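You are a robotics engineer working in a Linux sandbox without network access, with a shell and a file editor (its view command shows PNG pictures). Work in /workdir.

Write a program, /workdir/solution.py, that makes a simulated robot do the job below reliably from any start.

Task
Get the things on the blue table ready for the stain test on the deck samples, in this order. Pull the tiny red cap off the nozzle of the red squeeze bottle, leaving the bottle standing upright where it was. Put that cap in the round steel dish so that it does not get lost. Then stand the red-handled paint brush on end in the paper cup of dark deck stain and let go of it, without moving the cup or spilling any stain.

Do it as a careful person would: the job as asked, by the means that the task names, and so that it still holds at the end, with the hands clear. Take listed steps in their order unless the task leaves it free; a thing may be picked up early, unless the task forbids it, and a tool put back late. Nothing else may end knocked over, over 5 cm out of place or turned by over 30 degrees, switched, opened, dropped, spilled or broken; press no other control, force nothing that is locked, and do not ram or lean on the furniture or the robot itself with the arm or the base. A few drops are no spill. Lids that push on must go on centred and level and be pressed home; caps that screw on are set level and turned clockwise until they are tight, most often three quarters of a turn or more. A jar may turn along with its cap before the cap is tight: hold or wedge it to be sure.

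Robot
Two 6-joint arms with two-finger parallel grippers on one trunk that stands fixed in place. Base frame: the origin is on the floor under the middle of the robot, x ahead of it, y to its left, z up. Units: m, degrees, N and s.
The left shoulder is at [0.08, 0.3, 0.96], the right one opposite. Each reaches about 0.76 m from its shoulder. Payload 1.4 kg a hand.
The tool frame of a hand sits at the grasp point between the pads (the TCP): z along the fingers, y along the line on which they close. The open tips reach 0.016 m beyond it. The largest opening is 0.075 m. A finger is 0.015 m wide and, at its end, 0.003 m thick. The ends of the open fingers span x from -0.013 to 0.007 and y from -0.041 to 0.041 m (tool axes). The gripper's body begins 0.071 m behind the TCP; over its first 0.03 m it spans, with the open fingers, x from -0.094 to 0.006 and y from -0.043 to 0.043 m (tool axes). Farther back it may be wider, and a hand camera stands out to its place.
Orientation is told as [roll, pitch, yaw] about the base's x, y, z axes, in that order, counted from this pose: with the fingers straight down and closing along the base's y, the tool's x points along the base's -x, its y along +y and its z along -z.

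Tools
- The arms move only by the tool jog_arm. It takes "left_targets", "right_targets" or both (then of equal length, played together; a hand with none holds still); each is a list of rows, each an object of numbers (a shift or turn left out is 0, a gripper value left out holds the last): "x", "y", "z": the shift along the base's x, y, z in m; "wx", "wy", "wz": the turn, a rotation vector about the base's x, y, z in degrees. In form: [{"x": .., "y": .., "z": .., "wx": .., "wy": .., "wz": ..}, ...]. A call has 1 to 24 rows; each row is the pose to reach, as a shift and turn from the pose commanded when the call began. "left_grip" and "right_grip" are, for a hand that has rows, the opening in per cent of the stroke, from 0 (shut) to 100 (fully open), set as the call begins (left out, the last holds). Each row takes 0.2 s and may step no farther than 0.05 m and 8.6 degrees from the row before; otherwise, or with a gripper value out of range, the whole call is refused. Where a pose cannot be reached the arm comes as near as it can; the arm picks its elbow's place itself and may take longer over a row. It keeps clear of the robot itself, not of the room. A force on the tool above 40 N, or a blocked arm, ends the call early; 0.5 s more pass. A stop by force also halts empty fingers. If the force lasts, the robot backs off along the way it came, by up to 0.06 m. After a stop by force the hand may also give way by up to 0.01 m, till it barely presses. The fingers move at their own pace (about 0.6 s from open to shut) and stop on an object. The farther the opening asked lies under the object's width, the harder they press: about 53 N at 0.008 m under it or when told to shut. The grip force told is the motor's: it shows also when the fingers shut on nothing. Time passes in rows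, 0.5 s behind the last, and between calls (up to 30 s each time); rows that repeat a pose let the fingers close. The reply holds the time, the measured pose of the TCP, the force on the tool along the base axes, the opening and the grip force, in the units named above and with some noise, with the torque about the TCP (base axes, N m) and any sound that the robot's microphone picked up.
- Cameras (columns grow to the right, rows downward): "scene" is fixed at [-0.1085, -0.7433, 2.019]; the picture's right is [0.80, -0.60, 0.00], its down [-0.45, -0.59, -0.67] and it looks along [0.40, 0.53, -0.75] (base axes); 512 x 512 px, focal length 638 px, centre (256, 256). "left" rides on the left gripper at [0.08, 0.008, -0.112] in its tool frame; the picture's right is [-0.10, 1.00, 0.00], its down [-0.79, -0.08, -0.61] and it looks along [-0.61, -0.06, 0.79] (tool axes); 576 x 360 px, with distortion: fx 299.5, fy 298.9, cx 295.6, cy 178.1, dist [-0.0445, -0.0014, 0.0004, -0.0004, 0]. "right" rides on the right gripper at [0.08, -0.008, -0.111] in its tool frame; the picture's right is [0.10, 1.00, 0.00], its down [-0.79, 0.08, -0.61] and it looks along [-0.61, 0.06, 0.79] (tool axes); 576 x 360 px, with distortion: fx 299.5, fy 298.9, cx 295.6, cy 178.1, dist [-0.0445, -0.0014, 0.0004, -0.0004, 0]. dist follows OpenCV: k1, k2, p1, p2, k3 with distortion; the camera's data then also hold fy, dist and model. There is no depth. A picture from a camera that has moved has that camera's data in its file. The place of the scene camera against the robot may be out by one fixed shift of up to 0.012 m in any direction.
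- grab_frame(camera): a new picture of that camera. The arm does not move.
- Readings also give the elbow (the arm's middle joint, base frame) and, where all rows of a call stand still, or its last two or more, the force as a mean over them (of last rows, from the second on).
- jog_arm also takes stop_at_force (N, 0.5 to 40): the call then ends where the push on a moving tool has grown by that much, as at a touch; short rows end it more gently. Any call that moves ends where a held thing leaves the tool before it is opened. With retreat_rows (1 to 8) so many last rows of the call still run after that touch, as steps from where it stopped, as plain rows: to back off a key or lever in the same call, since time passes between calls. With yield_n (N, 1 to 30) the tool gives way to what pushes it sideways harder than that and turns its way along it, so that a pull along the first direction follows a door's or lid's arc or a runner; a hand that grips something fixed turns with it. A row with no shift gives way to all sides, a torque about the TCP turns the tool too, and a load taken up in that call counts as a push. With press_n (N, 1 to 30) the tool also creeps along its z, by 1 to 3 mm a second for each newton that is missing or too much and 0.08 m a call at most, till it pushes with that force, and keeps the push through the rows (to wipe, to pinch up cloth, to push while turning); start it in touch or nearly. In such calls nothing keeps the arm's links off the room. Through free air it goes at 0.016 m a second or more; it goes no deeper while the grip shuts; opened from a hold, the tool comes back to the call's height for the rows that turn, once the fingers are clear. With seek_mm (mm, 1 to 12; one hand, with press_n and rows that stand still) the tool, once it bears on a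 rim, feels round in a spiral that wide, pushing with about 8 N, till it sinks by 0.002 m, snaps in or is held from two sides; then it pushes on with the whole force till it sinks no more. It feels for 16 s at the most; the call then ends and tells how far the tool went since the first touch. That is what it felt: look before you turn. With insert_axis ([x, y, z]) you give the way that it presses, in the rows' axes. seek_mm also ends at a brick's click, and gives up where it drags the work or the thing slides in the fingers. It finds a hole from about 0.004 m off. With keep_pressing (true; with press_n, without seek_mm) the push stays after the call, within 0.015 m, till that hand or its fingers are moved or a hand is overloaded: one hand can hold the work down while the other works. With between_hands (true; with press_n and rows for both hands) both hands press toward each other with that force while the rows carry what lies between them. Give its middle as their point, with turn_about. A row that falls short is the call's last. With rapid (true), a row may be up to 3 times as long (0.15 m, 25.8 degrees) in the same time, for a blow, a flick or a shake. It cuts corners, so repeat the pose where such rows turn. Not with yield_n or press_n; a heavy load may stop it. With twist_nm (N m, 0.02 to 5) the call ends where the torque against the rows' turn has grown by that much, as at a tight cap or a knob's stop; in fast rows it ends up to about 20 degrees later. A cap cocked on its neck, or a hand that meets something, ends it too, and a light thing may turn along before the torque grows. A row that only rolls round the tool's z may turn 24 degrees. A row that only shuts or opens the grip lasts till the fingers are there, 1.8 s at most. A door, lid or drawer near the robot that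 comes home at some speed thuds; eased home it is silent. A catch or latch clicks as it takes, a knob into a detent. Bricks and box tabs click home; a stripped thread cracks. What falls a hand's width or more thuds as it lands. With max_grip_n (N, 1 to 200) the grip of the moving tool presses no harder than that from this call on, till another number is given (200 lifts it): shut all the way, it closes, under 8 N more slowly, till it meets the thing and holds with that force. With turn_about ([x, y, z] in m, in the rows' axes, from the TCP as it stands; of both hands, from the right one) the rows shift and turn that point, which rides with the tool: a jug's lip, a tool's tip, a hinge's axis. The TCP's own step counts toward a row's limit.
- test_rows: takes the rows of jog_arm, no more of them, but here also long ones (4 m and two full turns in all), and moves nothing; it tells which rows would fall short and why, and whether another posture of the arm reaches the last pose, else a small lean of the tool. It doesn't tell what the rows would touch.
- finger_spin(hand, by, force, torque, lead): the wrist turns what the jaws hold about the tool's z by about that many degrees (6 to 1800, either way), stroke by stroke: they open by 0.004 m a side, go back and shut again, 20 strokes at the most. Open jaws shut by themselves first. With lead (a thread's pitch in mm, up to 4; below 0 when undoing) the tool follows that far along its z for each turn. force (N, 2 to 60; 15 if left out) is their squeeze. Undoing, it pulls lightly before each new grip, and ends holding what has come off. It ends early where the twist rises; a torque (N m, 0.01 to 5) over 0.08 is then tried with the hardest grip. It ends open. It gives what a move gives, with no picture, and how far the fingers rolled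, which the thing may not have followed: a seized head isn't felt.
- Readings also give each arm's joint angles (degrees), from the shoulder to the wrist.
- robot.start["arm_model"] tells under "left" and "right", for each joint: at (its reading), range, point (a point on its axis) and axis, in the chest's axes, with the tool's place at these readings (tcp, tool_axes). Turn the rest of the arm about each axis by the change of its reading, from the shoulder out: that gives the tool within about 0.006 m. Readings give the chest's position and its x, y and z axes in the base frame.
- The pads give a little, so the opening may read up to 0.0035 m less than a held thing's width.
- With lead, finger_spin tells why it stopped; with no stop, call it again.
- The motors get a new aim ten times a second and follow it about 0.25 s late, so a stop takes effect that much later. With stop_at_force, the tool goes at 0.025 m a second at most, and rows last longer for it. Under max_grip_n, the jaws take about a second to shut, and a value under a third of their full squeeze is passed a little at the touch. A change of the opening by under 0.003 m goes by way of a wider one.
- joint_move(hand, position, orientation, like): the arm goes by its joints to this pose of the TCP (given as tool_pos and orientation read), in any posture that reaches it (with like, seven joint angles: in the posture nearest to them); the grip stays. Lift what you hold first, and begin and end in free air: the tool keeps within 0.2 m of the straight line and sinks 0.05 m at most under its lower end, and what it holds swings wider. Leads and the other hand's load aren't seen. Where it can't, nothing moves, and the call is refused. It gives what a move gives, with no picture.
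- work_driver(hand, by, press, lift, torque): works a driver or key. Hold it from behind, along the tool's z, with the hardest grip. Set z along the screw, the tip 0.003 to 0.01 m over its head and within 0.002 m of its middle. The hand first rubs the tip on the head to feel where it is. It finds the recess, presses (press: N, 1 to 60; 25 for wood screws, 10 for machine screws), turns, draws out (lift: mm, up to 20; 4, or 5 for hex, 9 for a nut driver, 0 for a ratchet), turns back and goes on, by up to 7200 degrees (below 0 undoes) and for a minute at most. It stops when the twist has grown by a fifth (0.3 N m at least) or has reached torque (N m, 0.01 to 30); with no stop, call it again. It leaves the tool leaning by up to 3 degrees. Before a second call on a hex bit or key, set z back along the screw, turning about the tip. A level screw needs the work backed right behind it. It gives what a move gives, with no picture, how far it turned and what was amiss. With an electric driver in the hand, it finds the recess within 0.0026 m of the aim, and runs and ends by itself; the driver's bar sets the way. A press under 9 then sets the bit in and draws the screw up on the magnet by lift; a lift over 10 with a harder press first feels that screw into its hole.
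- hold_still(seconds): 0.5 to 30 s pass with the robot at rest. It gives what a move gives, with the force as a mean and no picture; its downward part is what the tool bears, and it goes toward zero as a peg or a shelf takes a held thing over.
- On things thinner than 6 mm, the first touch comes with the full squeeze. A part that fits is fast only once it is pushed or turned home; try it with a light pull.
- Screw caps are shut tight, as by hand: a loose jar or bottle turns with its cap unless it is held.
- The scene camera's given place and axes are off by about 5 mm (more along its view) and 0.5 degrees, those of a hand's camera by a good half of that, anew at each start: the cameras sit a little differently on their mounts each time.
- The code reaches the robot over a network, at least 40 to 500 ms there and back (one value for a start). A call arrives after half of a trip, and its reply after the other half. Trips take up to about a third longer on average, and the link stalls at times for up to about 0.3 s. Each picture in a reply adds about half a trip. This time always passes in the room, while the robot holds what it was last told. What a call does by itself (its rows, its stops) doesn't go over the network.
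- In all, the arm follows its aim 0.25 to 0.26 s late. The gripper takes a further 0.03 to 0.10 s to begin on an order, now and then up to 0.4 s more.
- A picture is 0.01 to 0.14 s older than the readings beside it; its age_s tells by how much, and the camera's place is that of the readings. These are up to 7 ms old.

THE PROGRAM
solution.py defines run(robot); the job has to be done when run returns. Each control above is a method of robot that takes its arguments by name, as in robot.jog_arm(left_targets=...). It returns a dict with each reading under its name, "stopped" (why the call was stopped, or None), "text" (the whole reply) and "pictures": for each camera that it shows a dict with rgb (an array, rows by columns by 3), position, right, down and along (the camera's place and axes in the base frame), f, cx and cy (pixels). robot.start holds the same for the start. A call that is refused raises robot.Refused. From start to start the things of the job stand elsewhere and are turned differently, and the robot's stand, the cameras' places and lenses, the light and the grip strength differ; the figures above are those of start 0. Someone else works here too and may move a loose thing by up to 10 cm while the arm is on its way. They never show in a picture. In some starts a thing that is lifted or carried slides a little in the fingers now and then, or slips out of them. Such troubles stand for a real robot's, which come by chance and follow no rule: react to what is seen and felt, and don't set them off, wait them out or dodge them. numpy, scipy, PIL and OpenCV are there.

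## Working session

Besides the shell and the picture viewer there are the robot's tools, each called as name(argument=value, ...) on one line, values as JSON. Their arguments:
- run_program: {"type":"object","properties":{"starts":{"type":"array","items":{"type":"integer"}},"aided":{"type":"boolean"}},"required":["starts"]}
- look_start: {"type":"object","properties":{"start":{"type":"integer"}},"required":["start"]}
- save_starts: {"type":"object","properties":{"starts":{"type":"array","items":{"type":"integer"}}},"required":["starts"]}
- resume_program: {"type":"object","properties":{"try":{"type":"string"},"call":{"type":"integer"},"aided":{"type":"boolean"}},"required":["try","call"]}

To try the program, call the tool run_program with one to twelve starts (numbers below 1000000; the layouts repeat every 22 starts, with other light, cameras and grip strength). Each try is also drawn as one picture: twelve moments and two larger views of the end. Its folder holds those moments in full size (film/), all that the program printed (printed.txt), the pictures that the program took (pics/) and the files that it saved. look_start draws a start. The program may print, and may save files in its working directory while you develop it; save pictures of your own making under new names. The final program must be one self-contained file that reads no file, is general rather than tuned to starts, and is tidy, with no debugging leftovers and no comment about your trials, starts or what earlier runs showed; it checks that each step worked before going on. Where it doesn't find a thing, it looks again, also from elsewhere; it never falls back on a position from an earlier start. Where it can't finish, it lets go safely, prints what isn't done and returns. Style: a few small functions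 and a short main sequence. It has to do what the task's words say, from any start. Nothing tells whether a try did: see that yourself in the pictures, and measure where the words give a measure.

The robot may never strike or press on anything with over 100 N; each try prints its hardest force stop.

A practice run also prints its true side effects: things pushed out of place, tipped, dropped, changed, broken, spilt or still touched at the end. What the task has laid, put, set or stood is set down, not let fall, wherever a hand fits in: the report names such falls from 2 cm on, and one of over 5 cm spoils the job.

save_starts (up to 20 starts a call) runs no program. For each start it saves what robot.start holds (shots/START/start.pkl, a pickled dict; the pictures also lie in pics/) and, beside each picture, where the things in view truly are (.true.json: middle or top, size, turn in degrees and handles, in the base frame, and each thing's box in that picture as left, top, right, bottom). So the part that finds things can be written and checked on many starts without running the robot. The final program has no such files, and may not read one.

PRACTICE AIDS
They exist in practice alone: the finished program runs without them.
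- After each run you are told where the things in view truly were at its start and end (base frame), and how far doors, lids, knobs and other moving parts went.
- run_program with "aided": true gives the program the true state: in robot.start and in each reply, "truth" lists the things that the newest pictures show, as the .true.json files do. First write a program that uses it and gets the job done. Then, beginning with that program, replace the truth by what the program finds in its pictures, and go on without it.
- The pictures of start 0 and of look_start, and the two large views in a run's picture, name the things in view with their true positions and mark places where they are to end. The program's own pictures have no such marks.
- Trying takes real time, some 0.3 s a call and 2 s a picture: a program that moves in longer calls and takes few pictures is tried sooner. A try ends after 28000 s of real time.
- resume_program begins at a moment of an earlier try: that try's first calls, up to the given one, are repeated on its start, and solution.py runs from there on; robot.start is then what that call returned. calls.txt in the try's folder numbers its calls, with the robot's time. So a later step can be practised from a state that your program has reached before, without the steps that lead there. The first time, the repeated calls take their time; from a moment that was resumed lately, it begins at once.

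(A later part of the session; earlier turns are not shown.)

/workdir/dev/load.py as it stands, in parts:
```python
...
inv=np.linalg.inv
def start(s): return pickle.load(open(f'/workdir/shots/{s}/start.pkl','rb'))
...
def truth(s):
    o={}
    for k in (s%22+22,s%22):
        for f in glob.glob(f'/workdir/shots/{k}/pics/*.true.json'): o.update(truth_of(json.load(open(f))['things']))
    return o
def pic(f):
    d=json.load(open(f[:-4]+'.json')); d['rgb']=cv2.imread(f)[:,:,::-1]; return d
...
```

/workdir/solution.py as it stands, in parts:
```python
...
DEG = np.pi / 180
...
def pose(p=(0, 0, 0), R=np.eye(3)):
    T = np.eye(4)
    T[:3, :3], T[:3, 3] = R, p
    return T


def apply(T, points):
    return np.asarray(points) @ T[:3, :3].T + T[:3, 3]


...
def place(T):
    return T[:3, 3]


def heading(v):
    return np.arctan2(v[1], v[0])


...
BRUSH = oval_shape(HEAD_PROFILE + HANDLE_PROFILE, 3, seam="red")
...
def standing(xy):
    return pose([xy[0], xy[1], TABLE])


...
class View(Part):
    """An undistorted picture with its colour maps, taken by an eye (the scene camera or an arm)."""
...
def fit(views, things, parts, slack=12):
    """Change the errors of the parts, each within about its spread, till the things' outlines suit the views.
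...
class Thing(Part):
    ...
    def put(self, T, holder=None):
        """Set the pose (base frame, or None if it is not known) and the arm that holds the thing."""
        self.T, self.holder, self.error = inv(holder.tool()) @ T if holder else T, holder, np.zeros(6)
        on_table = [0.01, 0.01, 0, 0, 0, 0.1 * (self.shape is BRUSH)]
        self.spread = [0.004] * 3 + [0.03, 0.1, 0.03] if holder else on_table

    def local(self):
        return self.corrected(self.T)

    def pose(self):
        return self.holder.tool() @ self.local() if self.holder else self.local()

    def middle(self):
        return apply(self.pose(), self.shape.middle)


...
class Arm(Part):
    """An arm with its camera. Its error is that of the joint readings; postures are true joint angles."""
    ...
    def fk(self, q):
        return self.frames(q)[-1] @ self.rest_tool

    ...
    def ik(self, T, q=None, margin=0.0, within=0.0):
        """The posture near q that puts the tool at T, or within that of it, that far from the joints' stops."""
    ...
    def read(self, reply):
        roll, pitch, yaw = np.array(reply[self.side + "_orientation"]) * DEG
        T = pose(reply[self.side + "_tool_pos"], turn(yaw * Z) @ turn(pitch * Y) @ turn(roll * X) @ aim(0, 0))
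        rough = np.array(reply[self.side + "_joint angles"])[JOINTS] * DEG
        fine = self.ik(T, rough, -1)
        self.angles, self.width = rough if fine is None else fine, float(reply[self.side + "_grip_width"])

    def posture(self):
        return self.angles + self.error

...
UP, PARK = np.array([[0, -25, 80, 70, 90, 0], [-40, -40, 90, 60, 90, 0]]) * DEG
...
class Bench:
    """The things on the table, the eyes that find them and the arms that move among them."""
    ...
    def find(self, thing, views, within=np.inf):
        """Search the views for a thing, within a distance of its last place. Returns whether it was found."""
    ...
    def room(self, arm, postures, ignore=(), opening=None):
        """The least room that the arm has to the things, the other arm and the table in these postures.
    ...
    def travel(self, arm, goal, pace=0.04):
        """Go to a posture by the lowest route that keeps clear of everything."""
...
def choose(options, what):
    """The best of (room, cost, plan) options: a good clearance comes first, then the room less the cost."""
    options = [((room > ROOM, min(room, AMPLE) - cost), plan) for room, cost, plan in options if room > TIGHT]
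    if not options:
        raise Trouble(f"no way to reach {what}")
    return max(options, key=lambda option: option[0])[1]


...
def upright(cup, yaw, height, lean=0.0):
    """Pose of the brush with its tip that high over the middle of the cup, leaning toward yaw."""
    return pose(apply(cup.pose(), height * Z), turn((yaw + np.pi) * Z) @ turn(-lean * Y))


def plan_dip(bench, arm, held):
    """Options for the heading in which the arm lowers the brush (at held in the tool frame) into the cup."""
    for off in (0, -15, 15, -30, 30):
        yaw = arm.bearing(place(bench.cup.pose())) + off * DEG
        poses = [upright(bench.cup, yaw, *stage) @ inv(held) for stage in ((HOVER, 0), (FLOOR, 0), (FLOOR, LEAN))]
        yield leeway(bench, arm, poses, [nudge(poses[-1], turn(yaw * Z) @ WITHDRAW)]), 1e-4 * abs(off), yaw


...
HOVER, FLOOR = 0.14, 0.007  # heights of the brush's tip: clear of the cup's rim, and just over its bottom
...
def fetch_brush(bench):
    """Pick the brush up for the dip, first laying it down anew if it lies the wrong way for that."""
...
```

```bash
cd /workdir && cat runs/076_start177/calls.txt | cut -c1-260; ls runs/076_start177/pics | wc -l; ls runs/076_start177/film
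```

```text
1 3.4 s jog_arm
2 7.1 s jog_arm
3 7.1 s grab_frame
4 10.4 s jog_arm
5 10.4 s grab_frame
6 10.7 s grab_frame
7 12.5 s jog_arm
8 12.6 s grab_frame
9 14.8 s jog_arm
10 14.8 s grab_frame
11 18.5 s jog_arm
12 21.8 s jog_arm
13 21.8 s grab_frame
14 22.0 s grab_frame
15 23.9 s jog_arm
16 23.9 s grab_frame
17 26.2 s jog_arm
18 26.2 s grab_frame
19 29.6 s jog_arm
20 37.6 s grab_frame
21 40.9 s jog_arm
22 43.9 s jog_arm
23 44.0 s grab_frame
24 44.1 s grab_frame
25 46.0 s jog_arm
26 46.1 s grab_frame
27 46.2 s grab_frame
28 48.1 s jog_arm
29 48.2 s grab_frame
30 48.3 s grab_frame
31 49.6 s jog_arm
32 50.4 s jog_arm
33 50.5 s grab_frame
34 50.6 s grab_frame
35 51.5 s jog_arm
36 56.1 s jog_arm
37 56.1 s grab_frame
38 57.4 s jog_arm
39 57.5 s grab_frame
40 58.5 s jog_arm
41 59.7 s jog_arm
42 62.7 s jog_arm
43 62.8 s grab_frame
44 62.9 s grab_frame
45 63.1 s grab_frame
46 66.5 s jog_arm
47 66.5 s grab_frame
48 66.6 s grab_frame
49 69.1 s jog_arm
50 69.9 s jog_arm
51 71.1 s jog_arm
52 72.9 s jog_arm
53 75.2 s jog_arm
54 75.3 s grab_frame
55 75.4 s grab_frame
56 78.5 s jog_arm
57 78.6 s grab_frame
58 78.8 s grab_frame
59 80.8 s jog_arm
60 86.2 s jog_arm
61 87.4 s jog_arm
62 87.4 s grab_frame
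63 87.5 s grab_frame
64 89.5 s jog_arm
65 89.6 s grab_frame
66 89.7 s grab_frame
67 91.9 s jog_arm
68 97.3 s jog_arm
69 98.7 s jog_arm
70 98.7 s grab_frame
71 99.0 s grab_frame
72 101.1 s jog_arm
73 106.5 s jog_arm
74 107.8 s jog_arm
75 107.9 s grab_frame
76 108.0 s grab_frame
77 109.9 s jog_arm
78 110.0 s grab_frame
79 110.1 s grab_frame
80 111.3 s jog_arm
81 111.3 s grab_frame
82 111.5 s grab_frame
83 112.6 s jog_arm
84 114.3 s jog_arm
85 116.2 s jog_arm
86 116.3 s grab_frame
87 122.0 s jog_arm
88 124.9 s jog_arm
89 126.5 s jog_arm
90 132.1 s jog_arm
91 132.2 s grab_frame
92 132.3 s grab_frame
93 132.5 s grab_frame
94 134.3 s jog_arm
95 135.2 s jog_arm
96 135.2 s grab_frame
97 135.4 s grab_frame
98 135.5 s grab_frame
99 137.7 s jog_arm
100 137.8 s grab_frame
101 137.9 s grab_frame
102 138.0 s grab_frame
103 140.3 s jog_arm
104 140.3 s grab_frame
105 140.5 s grab_frame
106 140.6 s grab_frame
107 143.2 s jog_arm
108 143.4 s grab_frame
109 143.5 s grab_frame
110 143.7 s grab_frame
111 145.0 s jog_arm
112 145.8 s jog_arm
113 147.5 s jog_arm
114 149.3 s jog_arm
115 151.1 s jog_arm
116 154.3 s jog_arm
117 154.3 s grab_frame
118 154.4 s grab_frame
119 160.3 s jog_arm
124
00_0s.png
01_18s.png
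02_44s.png
03_48s.png
04_63s.png
05_75s.png
06_88s.png
07_99s.png
08_111s.png
09_132s.png
10_140s.png
11_160s.png
```

View /workdir/runs/076_start177/film.png

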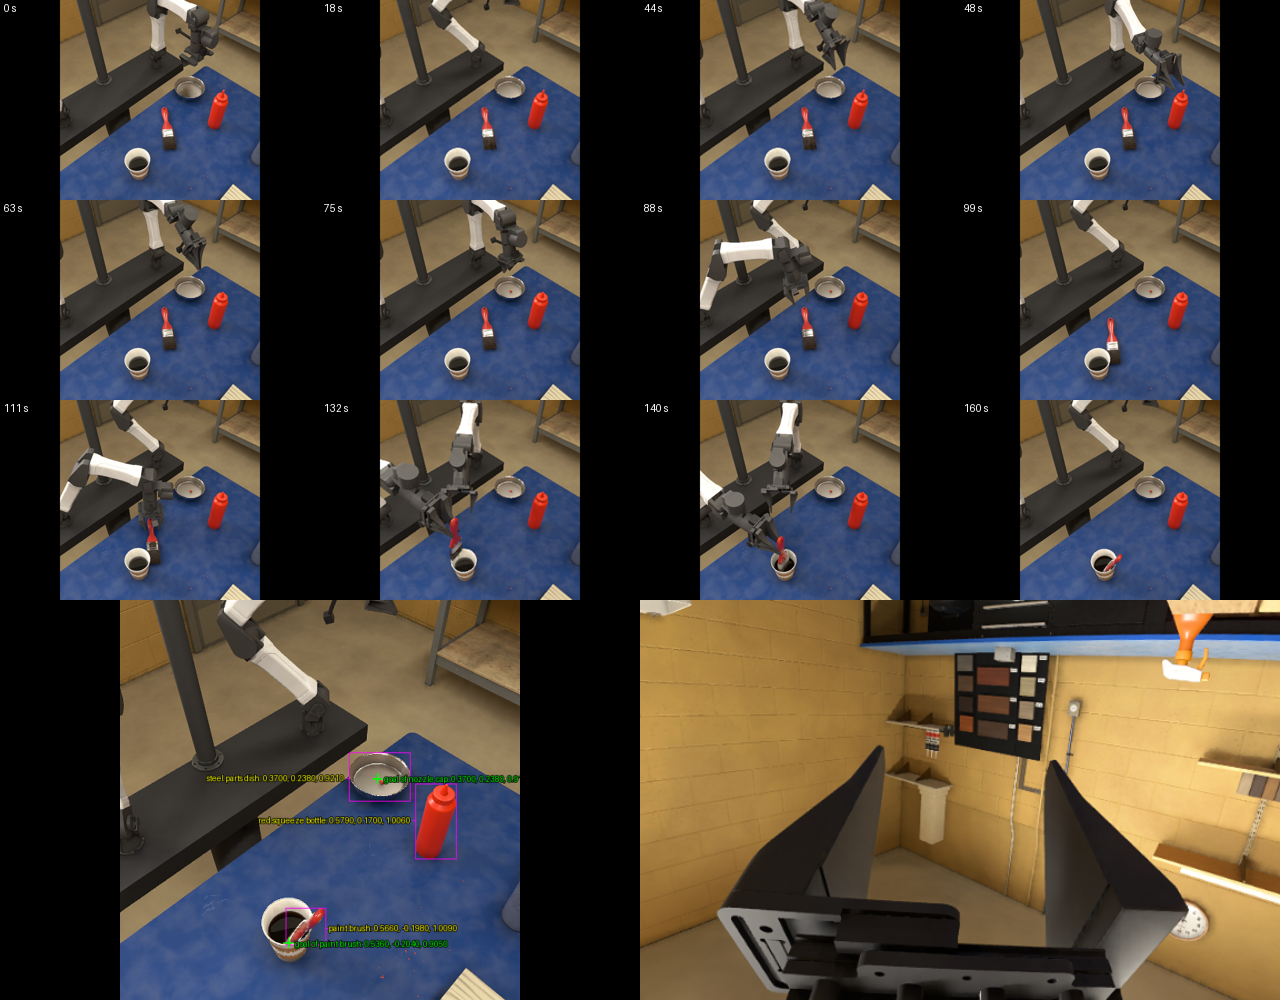

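```bash
cd /workdir && ls runs/076_start177/pics | grep png | tr '\n' ' '; python3 - <<'E'
import cv2,glob,numpy as np
fs=sorted(glob.glob('/workdir/runs/076_start177/pics/*.png'))
print(len(fs))
E
```

```text
000_left.png 000_right.png 000_scene.png 004_scene.png 006_left.png 007_left.png 010_left.png 012_left.png 016_right.png 017_right.png 020_right.png 022_right.png 025_scene.png 029_left.png 030_scene.png 032_left.png 033_scene.png 035_left.png 036_scene.png 039_left.png 040_scene.png 044_left.png 046_left.png 051_left.png 052_scene.png 053_scene.png 055_left.png 056_scene.png 063_left.png 064_scene.png 066_scene.png 067_scene.png 072_right.png 073_scene.png 075_right.png 076_scene.png 081_scene.png 082_scene.png 087_right.png 088_scene.png 090_right.png 091_scene.png 093_right.png 094_scene.png 098_scene.png 105_left.png 106_scene.png 107_right.png 110_left.png 111_scene.png 112_right.png 114_left.png 115_scene.png 116_right.png 118_left.png 119_scene.png 120_right.png 122_left.png 123_scene.png 124_right.png 132_left.png 133_scene.png 62
```

```bash
cd /workdir/runs/076_start177/pics && python3 - <<'E'
import cv2,numpy as np
def crop(n):
    im=cv2.imread(n); c=im[290:480,130:350]; c=cv2.resize(c,None,fx=2,fy=2,interpolation=cv2.INTER_CUBIC); cv2.putText(c,n,(5,20),0,0.6,(255,255,255),2); return c
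a=np.hstack([crop(n) for n in ['082_scene.png','091_scene.png','094_scene.png']])
b=np.hstack([crop(n) for n in ['098_scene.png','106_scene.png','133_scene.png']])
r=np.hstack([cv2.resize(cv2.imread(n),(440,275)) for n in ['087_right.png','090_right.png','093_right.png']])
cv2.imwrite('/workdir/dev/s.png',np.vstack([a,b,r]))
E
```

```text
(no output)
```

View /workdir/dev/s.png

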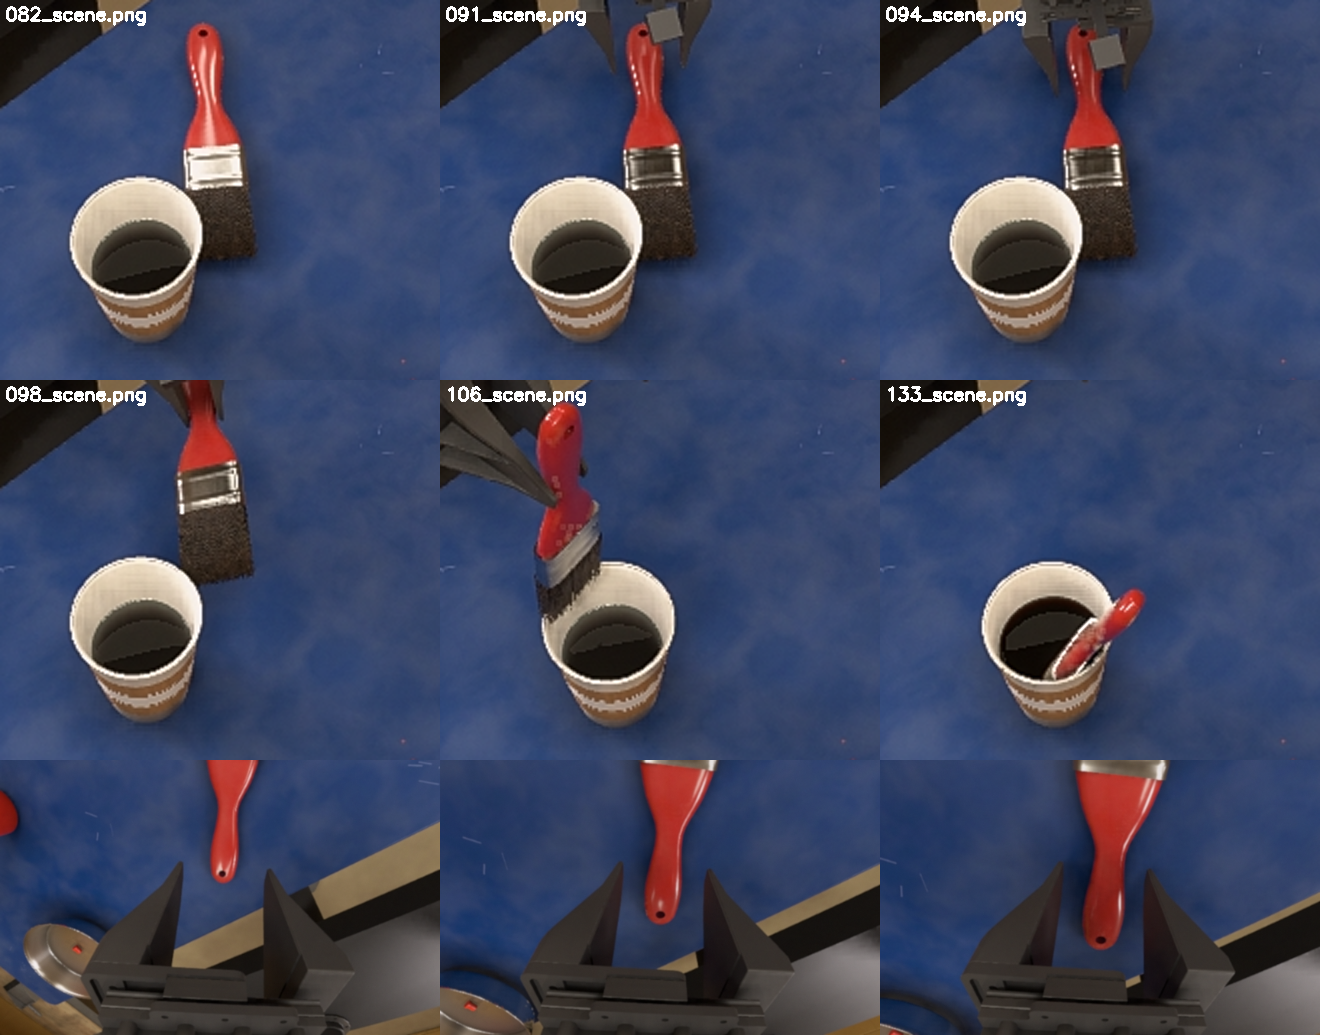

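```bash
cd /workdir && cat dev/build.sh; ls dev; cat dev/debug*.py 2>/dev/null | head -120; cat dev/hook_resume_cap.py; cat dev/tsim.py
```

```text
cd /workdir; cat src/*.py > solution.py; [ "$1" = final ] || cat dev/debug.py >> solution.py; python3 -m py_compile solution.py; wc -l solution.py
band.py
build.sh
cam.py
check.py
debug.py
dip.py
dishes.json
e1.py
e10.py
e11.py
e2.py
e3.py
e4.py
e5.py
e6.py
e7.py
e8.py
e9.py
ed.py
exp_lib.py
hook_drop.py
hook_drop2.py
hook_pinch.py
hook_resume_cap.py
kin.py
lead.py
load.py
ls.py
m0.jpg
m1.jpg
m2.jpg
m3.jpg
m4.jpg
mk.sh
picks.py
play.py
probe_pull.py
s.jpg
s.png
shares.py
sheet.py
steps.py
sum.py
t1.py
t10.py
t11.py
t12.py
t13.py
t14.py
t15.py
t16.py
t2.py
t3.py
t4.py
t5.py
t6.py
t7.py
t8.py
t9.py
tlow.py
tmove.py
tplan.py
tsim.py


import pickle, sys, traceback
np.set_printoptions(precision=2, suppress=True, linewidth=200)
_LOG = []
_F = open("trace.txt", "w")
def _p(*a): print(*a, file=_F, flush=True)
def _who(n=2):
    f = sys._getframe(n); names = []
    while f and f.f_code.co_name != "_run": names.append(f.f_code.co_name); f = f.f_back
    return "/".join(n for n in names[::-1] if n[0] not in "_<" and n not in ("run", "achieve"))
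def _bare(r): return dict(r, pictures={c: {a: b for a, b in p.items() if a != "rgb"} for c, p in r.get("pictures", {}).items()})
class _Proxy:
    def __init__(s, r): s.r, s.start, s.Refused, s.n, s.last = r, r.start, r.Refused, 0, r.start; _LOG.append(("start", {}, _bare(r.start)))
    def __getattr__(s, name):
        def call(**k):
            r = getattr(s.r, name)(**k); s.n += 1; _LOG.append((name, k, _bare(r)))
            if "clock" in r: s.last = r
            odd = {a: b for a, b in r.items() if a in ("heard", "stopped") and b or "reach" in a}
            if odd: _p(s.n, "!!", _who(), odd)
            return r
        return call
_fit, _move, _grip, _run, _init = fit, Arm.move, Arm.grip, run, Trouble.__init__
def fit(views, things, parts, slack=12):
    m0 = [t.middle() for t in things]
    r = _fit(views, things, parts, slack)
    _p(_R.n, _who(), [t.name for t in things], r.round(2).tolist(), "d", [((t.middle() - m) * 1000).round(1).tolist() for t, m in zip(things, m0)],
       *[(p.error / DEG).round(1) for p in parts if isinstance(p, Arm)], *[(p.error[:3] * 1000).round(1) for p in parts if type(p) in (Part, SceneCamera)],
       *[t.middle().round(4).tolist() for t in things if len(views) > 3], *[((p.error[:3]*1000).round(1), (p.error[3:]/DEG).round(1)) for p in things if p.holder and p.name != "finger"])
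    return r
def move(s, T, *a, **k):
    n = _R.n; _move(s, T, *a, **k)
    _p(_R.n, _who().replace("achieve/", ""), s.side, "calls", _R.n - n, "miss", ((place(s.tool()) - place(T)) * 1000).round(1), (turn_vector(s.tool()[:3, :3] @ T[:3, :3].T) / DEG).round(1), "F", _R.last[s.side + "_force"], "t", _R.last["clock"], "w", s.width)
def grip(s, w, *a, **k):
    _grip(s, w, *a, **k); _p(_R.n, _who(), s.side, "grip", w, s.width, _R.last[s.side + "_grip_force"])
_bic, _rs = brush_in_cup, red_specks
def brush_in_cup(b, v):
    r = _bic(b, v); _p(_R.n, "brush_in_cup", r); return r
_con = cap_on_nozzle
def cap_on_nozzle(b, v):
    r = _con(b, v); _p(_R.n, "cap_on_nozzle", r); return r
def red_specks(v, h):
    r = _rs(v, h); _p(_R.n, "specks", [(a.round(4).tolist(), round(float(b), 2)) for a, b in r]); return r
_nh, _relax, _settle = nozzle_height, Arm.relax, Arm.settle
def nozzle_height(b, a):
    r = _nh(b, a); _p(_R.n, "nozzle_height", round(r * 1000, 1), "z", round(place(a.tool())[2] * 1000, 1)); return r
def relax(s):
    d = difference(s.command, s.fk(s.angles)); T = s.tool(); _relax(s)
    _p(_R.n, _who(), "relax lead", (d[0] * 1000).round(1), (d[1] / DEG).round(1), "moved", (difference(s.tool(), T)[0] * 1000).round(1))
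def settle(s, T, *a, **k):
    n = _R.n; _settle(s, T, *a, **k)
    if k: _p(_R.n, _who(), s.side, "calls", _R.n - n, "miss", ((place(s.tool()) - place(T)) * 1000).round(1))
Arm.relax, Arm.settle = relax, settle
def _trouble(s, *a):
    _init(s, *a); _p(_R.n, "TROUBLE", _who(), *a); print("at call", _R.n, end=": ")
Arm.move, Arm.grip, Trouble.__init__ = move, grip, _trouble
def run(robot):
    global _R
    _R = _Proxy(robot)
    try: _run(_R)
    except Exception: traceback.print_exc(file=sys.stdout, limit=-4)
    finally:
        if type(robot).__name__ != "Replay": pickle.dump(_LOG, open("log.pkl", "wb"))

def _run(robot):
    pics = {side: robot.grab_frame(camera=side)["pictures"][side] for side in ("left", "right")}
    robot.start = dict(robot.start, pictures=pics)
    bench = Bench(robot); bench.bottle.shape = BOTTLE
    bench.survey()
    print(achieve(bench, put_cap_in_dish, "put", 3))
# kinematic mock of the whole job: tsim.py SRC N_RANDOM
import sys,glob,multiprocessing as mp
src=sys.argv[1]
exec(open('/workdir/dev/load.py').read().replace('/workdir/src',src))
class Rb:
    class Refused(Exception): pass
    def __init__(s,k): s.start=start(k)
def over(a,q):
    p,x=a.joints(a.frames(q)); return (p[4]-p[0])@np.cross(x[1],Z)
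def one(job):
    k,seed=job; rng=np.random.default_rng(seed*100+k); st=dict(over=1,high=0,room=1,rows=0,cap=0)
    b=Bench(Rb(k)); tr=truth(k)
    for t in b.things: t.put(tr.get(t.name,standing((.6,-.3))))
    for a in b.arms: a.angles=PARK.copy()
    def follow(s,postures,pace=.04):
        for u,v in zip([s.posture()]+postures,postures):
            way=np.linspace(u,v,8); st['rows']+=norm(place(s.fk(u))-place(s.fk(v)))
            st['over']=min(st['over'],*(over(s,q) for q in way))
            if s.load: n='high' if s.load is b.brush else 'cap'; st[n]=max(st[n],*(place(s.fk(q))[2] for q in way))
            if sys._getframe(1).f_code.co_name=='travel': st['room']=min(st['room'],b.room(s,way))
        s.angles=postures[-1]-s.error
    def grip(s,w,f=0): s.width=w or (0.007 if f else 0.024)
    Arm.follow,Arm.grip,Arm.relax,Arm.calibrate,Arm.look=follow,grip,lambda s:0,lambda s:0,lambda s,**k:None
    SceneCamera.look=lambda s:None
    moved=[seed>0]
    def watch(s,thing,arm,**k):
        if thing is b.brush and moved[0]:
            watch.n=getattr(watch,'n',0)+1
            if watch.n==1+seed%2:
                moved[0]=False
                for _ in range(100):
                    ang=rng.uniform(0,7); T=nudge(thing.pose(),rng.uniform(.03,.1)*np.array([np.cos(ang),np.sin(ang),0]),rng.normal(0,.1)*Z,thing.middle())
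                    pts=apply(T,np.linspace(0,.22,9)[:,None]*Z)
                    if b.gaps(pts,.03).min()>0.005 and pts[:,0].min()>.31: break
                thing.put(T); raise Trouble('moved')
        return [None,None]
    Bench.watch,Bench.refresh,Bench.locate=watch,lambda s:[],lambda *a:True
    g=globals(); g['nozzle_height']=lambda b,a:-place(a.tool())[2]; g['cap_in_dish']=lambda *a:True; g['brush_in_cup']=lambda *a:True
    msgs=[]; g['print']=lambda m:msgs.append(m)
    b.look_around()
    ok=all(achieve(b,s,'',3) for s in ((stand_brush,) if seed else (pull_cap,put_cap_in_dish,stand_brush))) and achieve(b,stand_clear,'',1)
    del g['print']
    return k,seed,ok,{a:round(float(v),3) for a,v in st.items()},[m for m in msgs if 'moved' not in m]
jobs=[(k,s) for s in range(int(sys.argv[2])+1) for k in range(22) if k!=9]
with mp.Pool() as P: R=P.map(one,jobs,1)
for r in R:
    if not r[2] or r[4] or r[3]['over']<.06 or r[3]['room']<.012: print(r)
for n in R[0][3]: print(n,np.percentile([r[3][n] for r in R if r[3][n]],[0,10,50,90,100]))
print(sum(r[2] for r in R),len(R))
```

```bash
cd /workdir && sh dev/build.sh && cat dev/play.py && cat dev/load.py
```

```text
1299 solution.py
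exec(open('/workdir/dev/load.py').read())
np.set_printoptions(precision=1)
class Rb:
    def __init__(s): s.start=start(0)
a=Arm(Rb(),'left'); rng=np.random.default_rng(0)
B=np.array([.25,.65,.5,.5,.25,.2])*DEG
def err(q,T,w):
    fr=a.frames(q); now=fr[-1]@a.rest_tool; p,ax=a.joints(fr)
    return np.r_[np.cross(ax,place(now)-p).T,w*ax.T],np.r_[place(T)-place(now),w*turn_vector(T[:3,:3]@now[:3,:3].T)]
goals={'cap110':pose([.79,.3,1.12],aim(0,110*DEG)),'cap90':pose([.66,.15,1.12],aim(-.25,90*DEG)),'low':pose([.45,.1,.92],aim(-.4,10*DEG))}
for name,T in goals.items():
  q0=a.ik(T)
  for lam,w,gain,N in ((0,.2,1,4),(0,.2,1,10),(.1,.2,1,10),(.1,.1,1,10),(.15,.1,1,10),(.15,.1,1.4,10),(.1,.05,1,10),(.07,.1,1,10),(.15,.2,1.4,10)):
    out=[]
    for t in range(150):
        q=q0+rng.normal(size=6)*B*.8; c=q+B*rng.choice([-1,1,0],6); n=0
        while n<N:
            J,e=err(q,T,w); dq=J.T@np.linalg.solve(J@J.T+(lam**2+1e-9)*np.eye(6),e)
            if norm((J@dq)[:3])<.0015 and n: break
            c=c+dq*gain; b=B*rng.uniform(.7,1.2,6); q=np.where(abs(c-q)>B,c-np.sign(c-q)*b,q); n+=1
        J,e=err(q,T,1); out.append([n,*np.abs(e[:3])*1000,norm(e[3:])/DEG])
    out=np.array(out); print(name,lam,w,gain,N,'mean',out.mean(0),'p97',np.percentile(out,97,axis=0))
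import pickle,json,glob,sys,os,time
for _f in sorted(glob.glob('/workdir/src/*.py')): exec(compile(open(_f).read(),_f,'exec'))
np.set_printoptions(precision=4,suppress=True,linewidth=170)
inv=np.linalg.inv
def start(s): return pickle.load(open(f'/workdir/shots/{s}/start.pkl','rb'))
def truth_of(t):
    o={}
    for x in t:
        n=x['name']; c=x.get('centre',x.get('top'))
        if n.startswith('red sq'): o['bottle']=standing(c)
        if n.startswith('steel'): o['dish']=standing(c)
        if n.startswith('paint b'): o['brush']=lying(c,x['yaw']*DEG)
        if n.startswith('cup') or n.startswith('stain cup'): o['cup']=standing(c)
    return o
def truth(s):
    o={}
    for k in (s%22+22,s%22):
        for f in glob.glob(f'/workdir/shots/{k}/pics/*.true.json'): o.update(truth_of(json.load(open(f))['things']))
    return o
def pic(f):
    d=json.load(open(f[:-4]+'.json')); d['rgb']=cv2.imread(f)[:,:,::-1]; return d
def draw(view,items,z=1,crop=None):
    im=cv2.resize(view.rgb[:,:,::-1].clip(0,255).astype(np.uint8),None,fx=z,fy=z,interpolation=cv2.INTER_CUBIC); allp=[]
    for sh,T in items:
        p,n,l,c=outline(view,sh,T); uv=view.project(apply(T,p)); allp+=list(uv)
        for q in uv: cv2.circle(im,tuple(np.rint((q+.5)*z-.5).astype(int).tolist()),1 if z>1 else 0,(0,255,0),-1)
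    if crop:
        c=(np.clip(np.min(allp,0),0,view.size)+np.clip(np.max(allp,0),0,view.size))/2*z
        im=cv2.getRectSubPix(im,crop,tuple(np.rint(c).tolist()))
    return im
def tile(ims,cols,out='/workdir/dev/s.jpg'):
    H=max(i.shape[0] for i in ims);W=max(i.shape[1] for i in ims); n=-(-len(ims)//cols)
    S=np.zeros((H*n,W*cols,3),np.uint8)
    for k,i in enumerate(ims): S[k//cols*H:k//cols*H+i.shape[0],k%cols*W:k%cols*W+i.shape[1]]=i
    cv2.imwrite(out,S)
```

run_program(starts=[177,170])

```text
start 177: the program ran to its end; ended at 140 s after 107 calls; force stops 0; side effects: none; picture: runs/077_start177/film.png
truly, at the start (base frame, m): red squeeze bottle middle [0.579, 0.17, 1.006], turned -95.0 degrees; nozzle cap middle [0.579, 0.17, 1.119], turned -95.0 degrees; steel parts dish middle [0.37, 0.238, 0.921], turned -93.0 degrees; paint brush middle [0.447, 0.004, 0.908], turned -38.0 degrees; cup of deck stain middle [0.518, -0.217, 0.956], turned -170.0 degrees
truly, at the end (base frame, m): red squeeze bottle middle [0.579, 0.17, 1.006], turned -95.0 degrees; steel parts dish middle [0.37, 0.238, 0.921], turned -93.0 degrees; paint brush middle [0.546, -0.209, 1.01], turned -165.0 degrees; stain cup top [0.518, -0.217, 0.905], turned -170.0 degrees
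truly, parts that move: drill chuck turns from 0 (shut) to 360 (open) degrees: 0 at the start, 0 to 0 on the way, 0 at the end; drill clutch ring turns from 0 (shut) to 330 (open) degrees: 210 at the start, 210 to 210 on the way, 210 at the end; drill direction switch slides from 0 (shut) to 6 (open) mm: 0 at the start, 0 to 0 on the way, 0 at the end; drill trigger slides from 0 (shut) to 8 (open) mm: -0 at the start, -0 to -0 on the way, -0 at the end
All done.

start 170: the program ran to its end; ended at 149 s after 110 calls; force stops 0; side effects: none; picture: runs/077_start170/film.png
truly, at the start (base frame, m): red squeeze bottle middle [0.571, -0.044, 1.006], turned 48.0 degrees; nozzle cap middle [0.571, -0.044, 1.119], turned 48.0 degrees; steel parts dish middle [0.372, 0.109, 0.921], turned -35.0 degrees; paint brush middle [0.362, -0.164, 0.908], turned -86.0 degrees; cup of deck stain middle [0.492, -0.307, 0.956], turned -48.0 degrees
truly, at the end (base frame, m): red squeeze bottle middle [0.571, -0.044, 1.006], turned 48.0 degrees; nozzle cap middle [0.387, 0.103, 0.918], turned 74.0 degrees; steel parts dish middle [0.372, 0.109, 0.921], turned -35.0 degrees; paint brush middle [0.521, -0.31, 1.01], turned 174.0 degrees; stain cup top [0.492, -0.307, 0.905], turned -48.0 degrees; cup of deck stain middle [0.492, -0.307, 0.956], turned -48.0 degrees
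truly, parts that move: drill direction switch slides from 0 (shut) to 6 (open) mm: 0 at the start, 0 to 0 on the way, 0 at the end; drill clutch ring turns from 0 (shut) to 330 (open) degrees: 210 at the start, 210 to 210 on the way, 210 at the end; drill chuck turns from 0 (shut) to 360 (open) degrees: 0 at the start, 0 to 0 on the way, 0 at the end; drill trigger slides from 0 (shut) to 8 (open) mm: -0 at the start, -0 to -0 on the way, -0 at the end
All done.
```

```bash
cd /workdir && md5sum solution.py && ls runs | tail -3 && cat runs/076_start177/pics/093_right.json | head -60; cat runs/076_start177/pics/107_right.json | tr -d '\n ' ; grep -n "Replay" -r dev/*.py | head
```

```text
675e0b29bdb7d07bc7f6e38693be612c  solution.py
076_start181
077_start170
077_start177
{"position": [0.4661, -0.0881, 1.0456], "right": [-0.5384, -0.8424, -0.0243], "down": [-0.7211, 0.4456, 0.5305], "along": [-0.4361, 0.3031, -0.8473], "f": 299.5, "cx": 295.6, "cy": 178.1, "fy": 298.9, "dist": [-0.0445, -0.0014, 0.0004, -0.0004, 0], "model": "radial", "age_s": 0.037}{"position":[0.3873,-0.2425,1.128],"right":[-0.1976,0.9752,-0.0996],"down":[-0.5021,-0.0134,0.8647],"along":[0.8419,0.2208,0.4923],"f":299.5,"cx":295.6,"cy":178.1,"fy":298.9,"dist":[-0.0445,-0.0014,0.0004,-0.0004,0],"model":"radial","age_s":0.024}dev/debug.py:63:        if type(robot).__name__ != "Replay": pickle.dump(_LOG, open("log.pkl", "wb"))
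```

```bash
cd /workdir && cat runs/077_start177/trace.txt | cut -c1-230 | sed -n '1,6p;38,90p'
```

```text
5 survey/look_around/calibrate ['finger', 'finger'] [[0.82, 0.74]] d [[0.0, 0.0, 0.0], [0.0, 0.0, 0.0]] [0.6 0.5 3.2]
13 survey/look_around/calibrate ['finger', 'finger'] [[0.86, 0.82]] d [[0.0, 0.0, 0.0], [0.0, 0.0, 0.0]] [-0.   0.8 -1.7]
19 survey/find ['bottle'] [[1.0]] d [[1.2, -2.5, 0.0]]
19 survey/find ['dish'] [[0.87]] d [[-3.3, 1.7, 0.0]]
19 survey/find ['cup'] [[1.0]] d [[-2.6, 1.2, 0.0]]
19 survey/find ['brush'] [[0.97]] d [[0.8, -2.6, 0.0]]
51 put_cap_in_dish/set_down/let_go relax lead [-1.5  2.3 -3.6] [ 0.3  0.3 -0.2] moved [0. 0. 0.]
52 put_cap_in_dish/set_down/let_go left grip 0.03 0.03 0.0
53 put_cap_in_dish left calls 1 miss [ 0.2  0.8 -8.1] [0.3 1.1 0. ] F [-0.1, -0.6, -2.9] t 73.6 w 0.03
55 put_cap_in_dish/watch/locate ['dish'] [[1.0], [0.87]] d [[0.0, -0.2, 0.0]] [ 2.8 -1.2  0.7 -3.9  2.6 -3. ]
55 specks [([0.3893, 0.2292, 0.917], 0.0), ([0.8948, 0.1329, 0.917], 0.42)]
57 stand_brush/require/refresh/locate ['bottle'] [[1.0]] d [[0.0, 0.0, 0.0]]
57 stand_brush/require/refresh/locate ['dish'] [[0.86]] d [[-0.0, 0.1, 0.0]]
57 stand_brush/require/refresh/locate ['cup'] [[1.0]] d [[-0.0, 0.0, 0.0]]
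57 stand_brush/require/refresh/locate ['brush'] [[0.98]] d [[0.1, -0.0, 0.0]]
58 stand_brush/fetch_brush/require/refresh/locate ['bottle'] [[1.0]] d [[0.0, -0.0, 0.0]]
58 stand_brush/fetch_brush/require/refresh/locate ['dish'] [[0.86]] d [[0.0, -0.0, 0.0]]
58 stand_brush/fetch_brush/require/refresh/locate ['cup'] [[1.0]] d [[0.0, -0.0, 0.0]]
58 stand_brush/fetch_brush/require/refresh/locate ['brush'] [[0.98]] d [[-0.0, 0.0, 0.0]]
59 stand_brush/fetch_brush/pick_brush right grip 0.055 0.0549 0.1
63 stand_brush/fetch_brush/pick_brush/watch/locate ['brush'] [[1.0], [0.98]] d [[-0.2, 0.1, 0.0]] [-1.3  0.8 -0.3  1.8  2.4  0.5]
64 stand_brush/fetch_brush/pick_brush right calls 1 miss [-1.4  0.3  2.2] [-0.3 -0.4  0. ] F [-7.0, -7.0, -2.5] t 87.8 w 0.0549
66 stand_brush/fetch_brush/pick_brush/watch/locate ['brush'] [[0.99], [0.98]] d [[0.1, -0.0, 0.0]] [-1.5  0.7 -0.5  1.6  1.8  0.1]
67 stand_brush/fetch_brush/pick_brush right calls 1 miss [ 0.7 -1.   0.5] [ 0.1 -0.2  0. ] F [-6.6, -7.9, -2.5] t 89.2 w 0.0549
69 stand_brush/fetch_brush/pick_brush/watch/locate ['brush'] [[0.98], [0.97]] d [[0.2, -0.3, 0.0]] [-1.7  0.7 -0.6  1.5  1.2 -0.1]
70 stand_brush/fetch_brush/pick_brush right calls 1 miss [ 0.9 -0.5 -0.4] [-0.1  0.5 -0. ] F [-1.2, -1.4, 0.7] t 90.6 w 0.0549
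71 stand_brush/fetch_brush/pick_brush right grip 0 0.0241 54.8
73 stand_brush/dip_brush/refresh/locate ['bottle'] [[1.0]] d [[0.1, 0.2, 0.0]]
73 stand_brush/dip_brush/refresh/locate ['dish'] [[0.86]] d [[-0.0, -0.0, 0.0]]
73 stand_brush/dip_brush/refresh/locate ['cup'] [[1.0]] d [[-0.0, 0.0, 0.0]]
76 stand_brush/dip_brush left grip 0.075 0.0752 0.1
79 stand_brush/dip_brush/watch/locate ['cup'] [[0.91], [0.93]] d [[-0.1, 0.1, 0.0]] [ 2.7 -0.6  0.7 -4.1  2.8 -3.3]
80 stand_brush/dip_brush/locate ['brush'] [[0.74], [0.76], [0.77]] d [[1.5, 6.7, -9.4]] [-1.1  1.1  0.2  1.2  1.1  0.5] (array([0.5, 0.8, 2.1]), array([ 3.8, -0.1,  0.8]))
81 stand_brush/dip_brush right calls 1 miss [-0.  -1.3  0.4] [1.  0.2 0.1] F [3.4, 2.2, 3.9] t 113.0 w 0.0241
83 stand_brush/dip_brush/watch/locate ['cup'] [[0.92], [0.93]] d [[0.0, -0.0, 0.0]]
84 stand_brush/dip_brush/locate ['brush'] [[0.67], [0.8], [0.77]] d [[0.6, 0.2, 0.3]] [-1.   1.1  0.4  0.7  1.1  0.7] (array([0.5, 0.2, 2. ]), array([ 4.9, -0.2,  0.8]))
85 stand_brush/dip_brush right calls 1 miss [-1.9  0.   1. ] [0.2 0.1 0.1] F [2.9, 0.5, 0.2] t 115.8 w 0.0241
87 stand_brush/dip_brush/watch/locate ['cup'] [[0.85], [0.92]] d [[0.0, 0.0, 0.0]]
88 stand_brush/dip_brush/locate ['brush'] [[0.58], [0.96], [0.86]] d [[1.7, -0.2, 2.4]] [-1.1  1.2  0.4  0.3  1.2  0.9] (array([-0.6,  0.1,  2. ]), array([3.7, 0.2, 0.5]))
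90 stand_brush/dip_brush right calls 2 miss [ 0.6 -0.8  0.7] [ 0.1 -0.7  0.2] F [2.1, -0.6, 1.7] t 119.0 w 0.0241
92 stand_brush/dip_brush/watch/locate ['cup'] [[0.83], [0.94]] d [[0.1, -0.1, 0.0]]
93 stand_brush/dip_brush/locate ['brush'] [[0.71], [0.81], [0.88]] d [[0.8, -0.8, -2.1]] [-1.3  1.5  0.5  0.1  1.2  1.1] (array([-0.5, -0.1,  1.4]), array([2.1, 0.4, 0.2]))
95 stand_brush/dip_brush right calls 2 miss [-0.8 -0.5 -0.4] [-0.  -0.  -0.1] F [-4.3, -1.4, -3.3] t 122.9 w 0.0241
97 stand_brush/dip_brush/watch/locate ['cup'] [[0.9], [0.89]] d [[0.2, -0.1, 0.0]]
98 stand_brush/dip_brush/locate ['brush'] [[0.71], [0.77], [0.88]] d [[-3.3, 0.3, 1.7]] [-1.2  0.6  1.   0.3  1.1  1.2] (array([-0.5, -0.1,  0.5]), array([2.6, 0.8, 0.2]))
100 stand_brush/dip_brush right calls 2 miss [1.6 1.6 0.2] [ 0.2 -0.1  0.2] F [0.1, 0.8, 1.2] t 125.5 w 0.0241
101 stand_brush/dip_brush/let_go relax lead [  2.9   0.8 -12.1] [-1.2  1.9  0.2] moved [-1.4 -0.9  3.3]
102 stand_brush/dip_brush/let_go right grip 0.075 0.0753 0.0
103 stand_brush/dip_brush right calls 1 miss [ 1.6 -1.2  8. ] [ 0.3 -1.2 -0.1] F [2.1, 1.6, 1.7] t 130.8 w 0.0753
106 stand_brush/dip_brush/watch/locate ['cup'] [[0.88], [0.96]] d [[-0.2, 0.1, 0.0]] [ 2.7 -0.4  0.6 -4.2  2.9 -3.4]
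106 brush_in_cup True
```

```bash
cd /workdir && cp /tmp/solution_076.py solution.py && cat > dev/t177.py <<'E'
exec(open('/workdir/dev/load.py').read())
class Rb:
    class Refused(Exception): pass
    def __init__(s,k): s.start=start(k)
def surface_gap(b,T):
    pts=apply(T,BRUSH.rings.reshape(-1,3)); away=pts-place(b.cup.pose())
    out,over=norm(away[:,:2],axis=1)-0.0452,away[:,2]-0.1115
    g=np.hypot(np.maximum(out,0),np.maximum(over,0))+np.minimum(np.maximum(out,over),0); i=g.argmin(); return g[i],out[i],over[i]
def go(k,run,scene):
    b=Bench(Rb(k%22)); tr=truth(k)
    for t in b.things: t.put(tr.get(t.name,standing((.6,-.3))))
    for a in b.arms: a.angles=PARK.copy()
    v=View(pic(f'/workdir/runs/{run}/pics/{scene}'),b.scene)
    fit([v],[b.bottle,b.dish,b.cup],[b.scene],24); b.brush.put(None); print(b.find(b.brush,[v]),b.brush.middle(),heading(b.brush.pose()[:3,2])/DEG)
    def follow(s,postures,pace=.04):
        if s.load:
            print(sys._getframe(1).f_code.co_name,[(q/DEG).round().tolist() for q in [s.posture()]+postures])
            for u,v in zip([s.posture()]+postures,postures):
                if norm(u-v)<1e-6: continue
                for q in np.linspace(u,v,14 if sys._getframe(1).f_code.co_name=='travel' else 2):
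                    T=s.fk(q)@s.load.local(); print('  tool',place(s.fk(q)).round(3),'tip',place(T).round(3),'room %.3f'%b.room(s,[q]),'gap %.3f out %.3f over %.3f'%surface_gap(b,T))
        s.angles=postures[-1]-s.error
    def grip(s,w,f=0): s.width=w or (0.007 if f else 0.024)
    Arm.follow,Arm.grip,Arm.relax=follow,grip,lambda s:0
    Bench.watch,Bench.refresh=lambda *a,**k:[None,None],lambda s:[]
    fetch_brush(b); arm=b.brush.holder
    yaw=choose(plan_dip(b,arm,b.brush.local()),'')
    b.travel(arm,arm.ik(upright(b.cup,yaw,HOVER)@inv(b.brush.local())),0.025)
go(int(sys.argv[1]),sys.argv[2],sys.argv[3])
E
python3 dev/t177.py 177 076_start177 082_scene.png; ls runs/076_start170/pics | grep png | tr '\n' ' '
```

```text
True [ 0.4419 -0.0816  0.908 ] 141.5582130088835
lift [[43.0, 32.0, 79.0, 68.0, 97.0, -99.0], [43.0, 18.0, 79.0, 68.0, 97.0, -99.0]]
  tool [ 0.414 -0.059  0.917] tip [ 0.532 -0.153  0.908] room -0.004 gap -0.001 out -0.001 over -0.104
  tool [ 0.413 -0.06   1.016] tip [ 0.532 -0.153  1.013] room 0.002 gap -0.001 out -0.001 over -0.003
travel [[43.0, 18.0, 79.0, 68.0, 97.0, -99.0], [43.0, 2.0, 79.0, 68.0, 97.0, -99.0], [10.0, -10.0, 104.0, 3.0, 90.0, 0.0], [10.0, -10.0, 104.0, 3.0, 90.0, 0.0]]
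  tool [ 0.413 -0.06   1.016] tip [ 0.532 -0.153  1.013] room 0.002 gap -0.001 out -0.001 over -0.003
  tool [ 0.412 -0.061  1.025] tip [ 0.531 -0.154  1.022] room 0.003 gap 0.002 out 0.001 over 0.001
  tool [ 0.41  -0.062  1.033] tip [ 0.53  -0.155  1.031] room 0.007 gap 0.008 out 0.003 over 0.008
  tool [ 0.409 -0.063  1.042] tip [ 0.529 -0.156  1.04 ] room 0.014 gap 0.017 out 0.003 over 0.016
  tool [ 0.408 -0.065  1.05 ] tip [ 0.528 -0.157  1.049] room 0.022 gap 0.025 out 0.002 over 0.025
  tool [ 0.406 -0.066  1.059] tip [ 0.526 -0.159  1.058] room 0.030 gap 0.034 out 0.001 over 0.034
  tool [ 0.405 -0.067  1.067] tip [ 0.524 -0.16   1.067] room 0.038 gap 0.042 out 0.006 over 0.042
  tool [ 0.403 -0.069  1.075] tip [ 0.523 -0.162  1.076] room 0.046 gap 0.050 out 0.005 over 0.050
  tool [ 0.401 -0.071  1.084] tip [ 0.521 -0.164  1.085] room 0.054 gap 0.059 out 0.004 over 0.058
  tool [ 0.399 -0.073  1.092] tip [ 0.519 -0.165  1.094] room 0.063 gap 0.067 out 0.004 over 0.067
  tool [ 0.397 -0.075  1.1  ] tip [ 0.517 -0.167  1.102] room 0.071 gap 0.075 out 0.010 over 0.074
  tool [ 0.395 -0.077  1.108] tip [ 0.514 -0.17   1.111] room 0.079 gap 0.083 out 0.009 over 0.083
  tool [ 0.392 -0.079  1.116] tip [ 0.512 -0.172  1.12 ] room 0.088 gap 0.091 out 0.009 over 0.091
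  tool [ 0.39  -0.081  1.124] tip [ 0.509 -0.174  1.128] room 0.096 gap 0.099 out 0.008 over 0.099
  tool [ 0.39  -0.081  1.124] tip [ 0.509 -0.174  1.128] room 0.096 gap 0.099 out 0.008 over 0.099
  tool [ 0.403 -0.091  1.126] tip [ 0.507 -0.201  1.119] room 0.087 gap 0.090 out 0.004 over 0.090
  tool [ 0.416 -0.101  1.128] tip [ 0.503 -0.223  1.108] room 0.075 gap 0.078 out -0.012 over 0.078
  tool [ 0.427 -0.111  1.13 ] tip [ 0.498 -0.241  1.095] room 0.063 gap 0.065 out -0.001 over 0.065
  tool [ 0.438 -0.122  1.133] tip [ 0.493 -0.254  1.082] room 0.051 gap 0.052 out 0.007 over 0.052
  tool [ 0.449 -0.132  1.135] tip [ 0.488 -0.262  1.068] room 0.039 gap 0.040 out 0.012 over 0.039
  tool [ 0.459 -0.142  1.139] tip [ 0.484 -0.265  1.055] room 0.028 gap 0.030 out 0.013 over 0.027
  tool [ 0.468 -0.153  1.143] tip [ 0.482 -0.265  1.043] room 0.019 gap 0.020 out 0.010 over 0.018
  tool [ 0.477 -0.163  1.149] tip [ 0.483 -0.261  1.034] room 0.011 gap 0.011 out 0.007 over 0.009
  tool [ 0.485 -0.173  1.155] tip [ 0.486 -0.255  1.027] room 0.006 gap 0.003 out 0.000 over 0.003
  tool [ 0.492 -0.184  1.162] tip [ 0.491 -0.246  1.024] room 0.005 gap 0.003 out -0.009 over 0.003
  tool [ 0.499 -0.195  1.171] tip [ 0.499 -0.236  1.025] room 0.009 gap 0.007 out -0.019 over 0.007
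  tool [ 0.505 -0.207  1.18 ] tip [ 0.508 -0.227  1.03 ] room 0.017 gap 0.015 out -0.024 over 0.015
  tool [ 0.509 -0.219  1.191] tip [ 0.518 -0.217  1.04 ] room 0.028 gap 0.028 out -0.040 over 0.028
000_left.png 000_right.png 000_scene.png 004_scene.png 006_left.png 007_left.png 010_left.png 011_left.png 013_left.png 014_left.png 018_right.png 019_right.png 022_right.png 024_right.png 027_scene.png 031_left.png 032_scene.png 034_left.png 035_scene.png 038_left.png 039_scene.png 042_left.png 043_scene.png 049_left.png 053_left.png 058_left.png 059_scene.png 060_scene.png 062_left.png 063_scene.png 069_left.png 070_scene.png 072_scene.png 073_scene.png 077_right.png 078_scene.png 080_right.png 081_scene.png 085_scene.png 086_scene.png 090_right.png 091_scene.png 093_right.png 094_scene.png 096_right.png 097_scene.png 104_scene.png 112_left.png 113_scene.png 114_right.png 116_left.png 117_scene.png 118_right.png 122_left.png 123_scene.png 124_right.png 127_left.png 128_scene.png 129_right.png 132_left.png 133_scene.png 134_right.png 142_left.png 143_scene.png 
```

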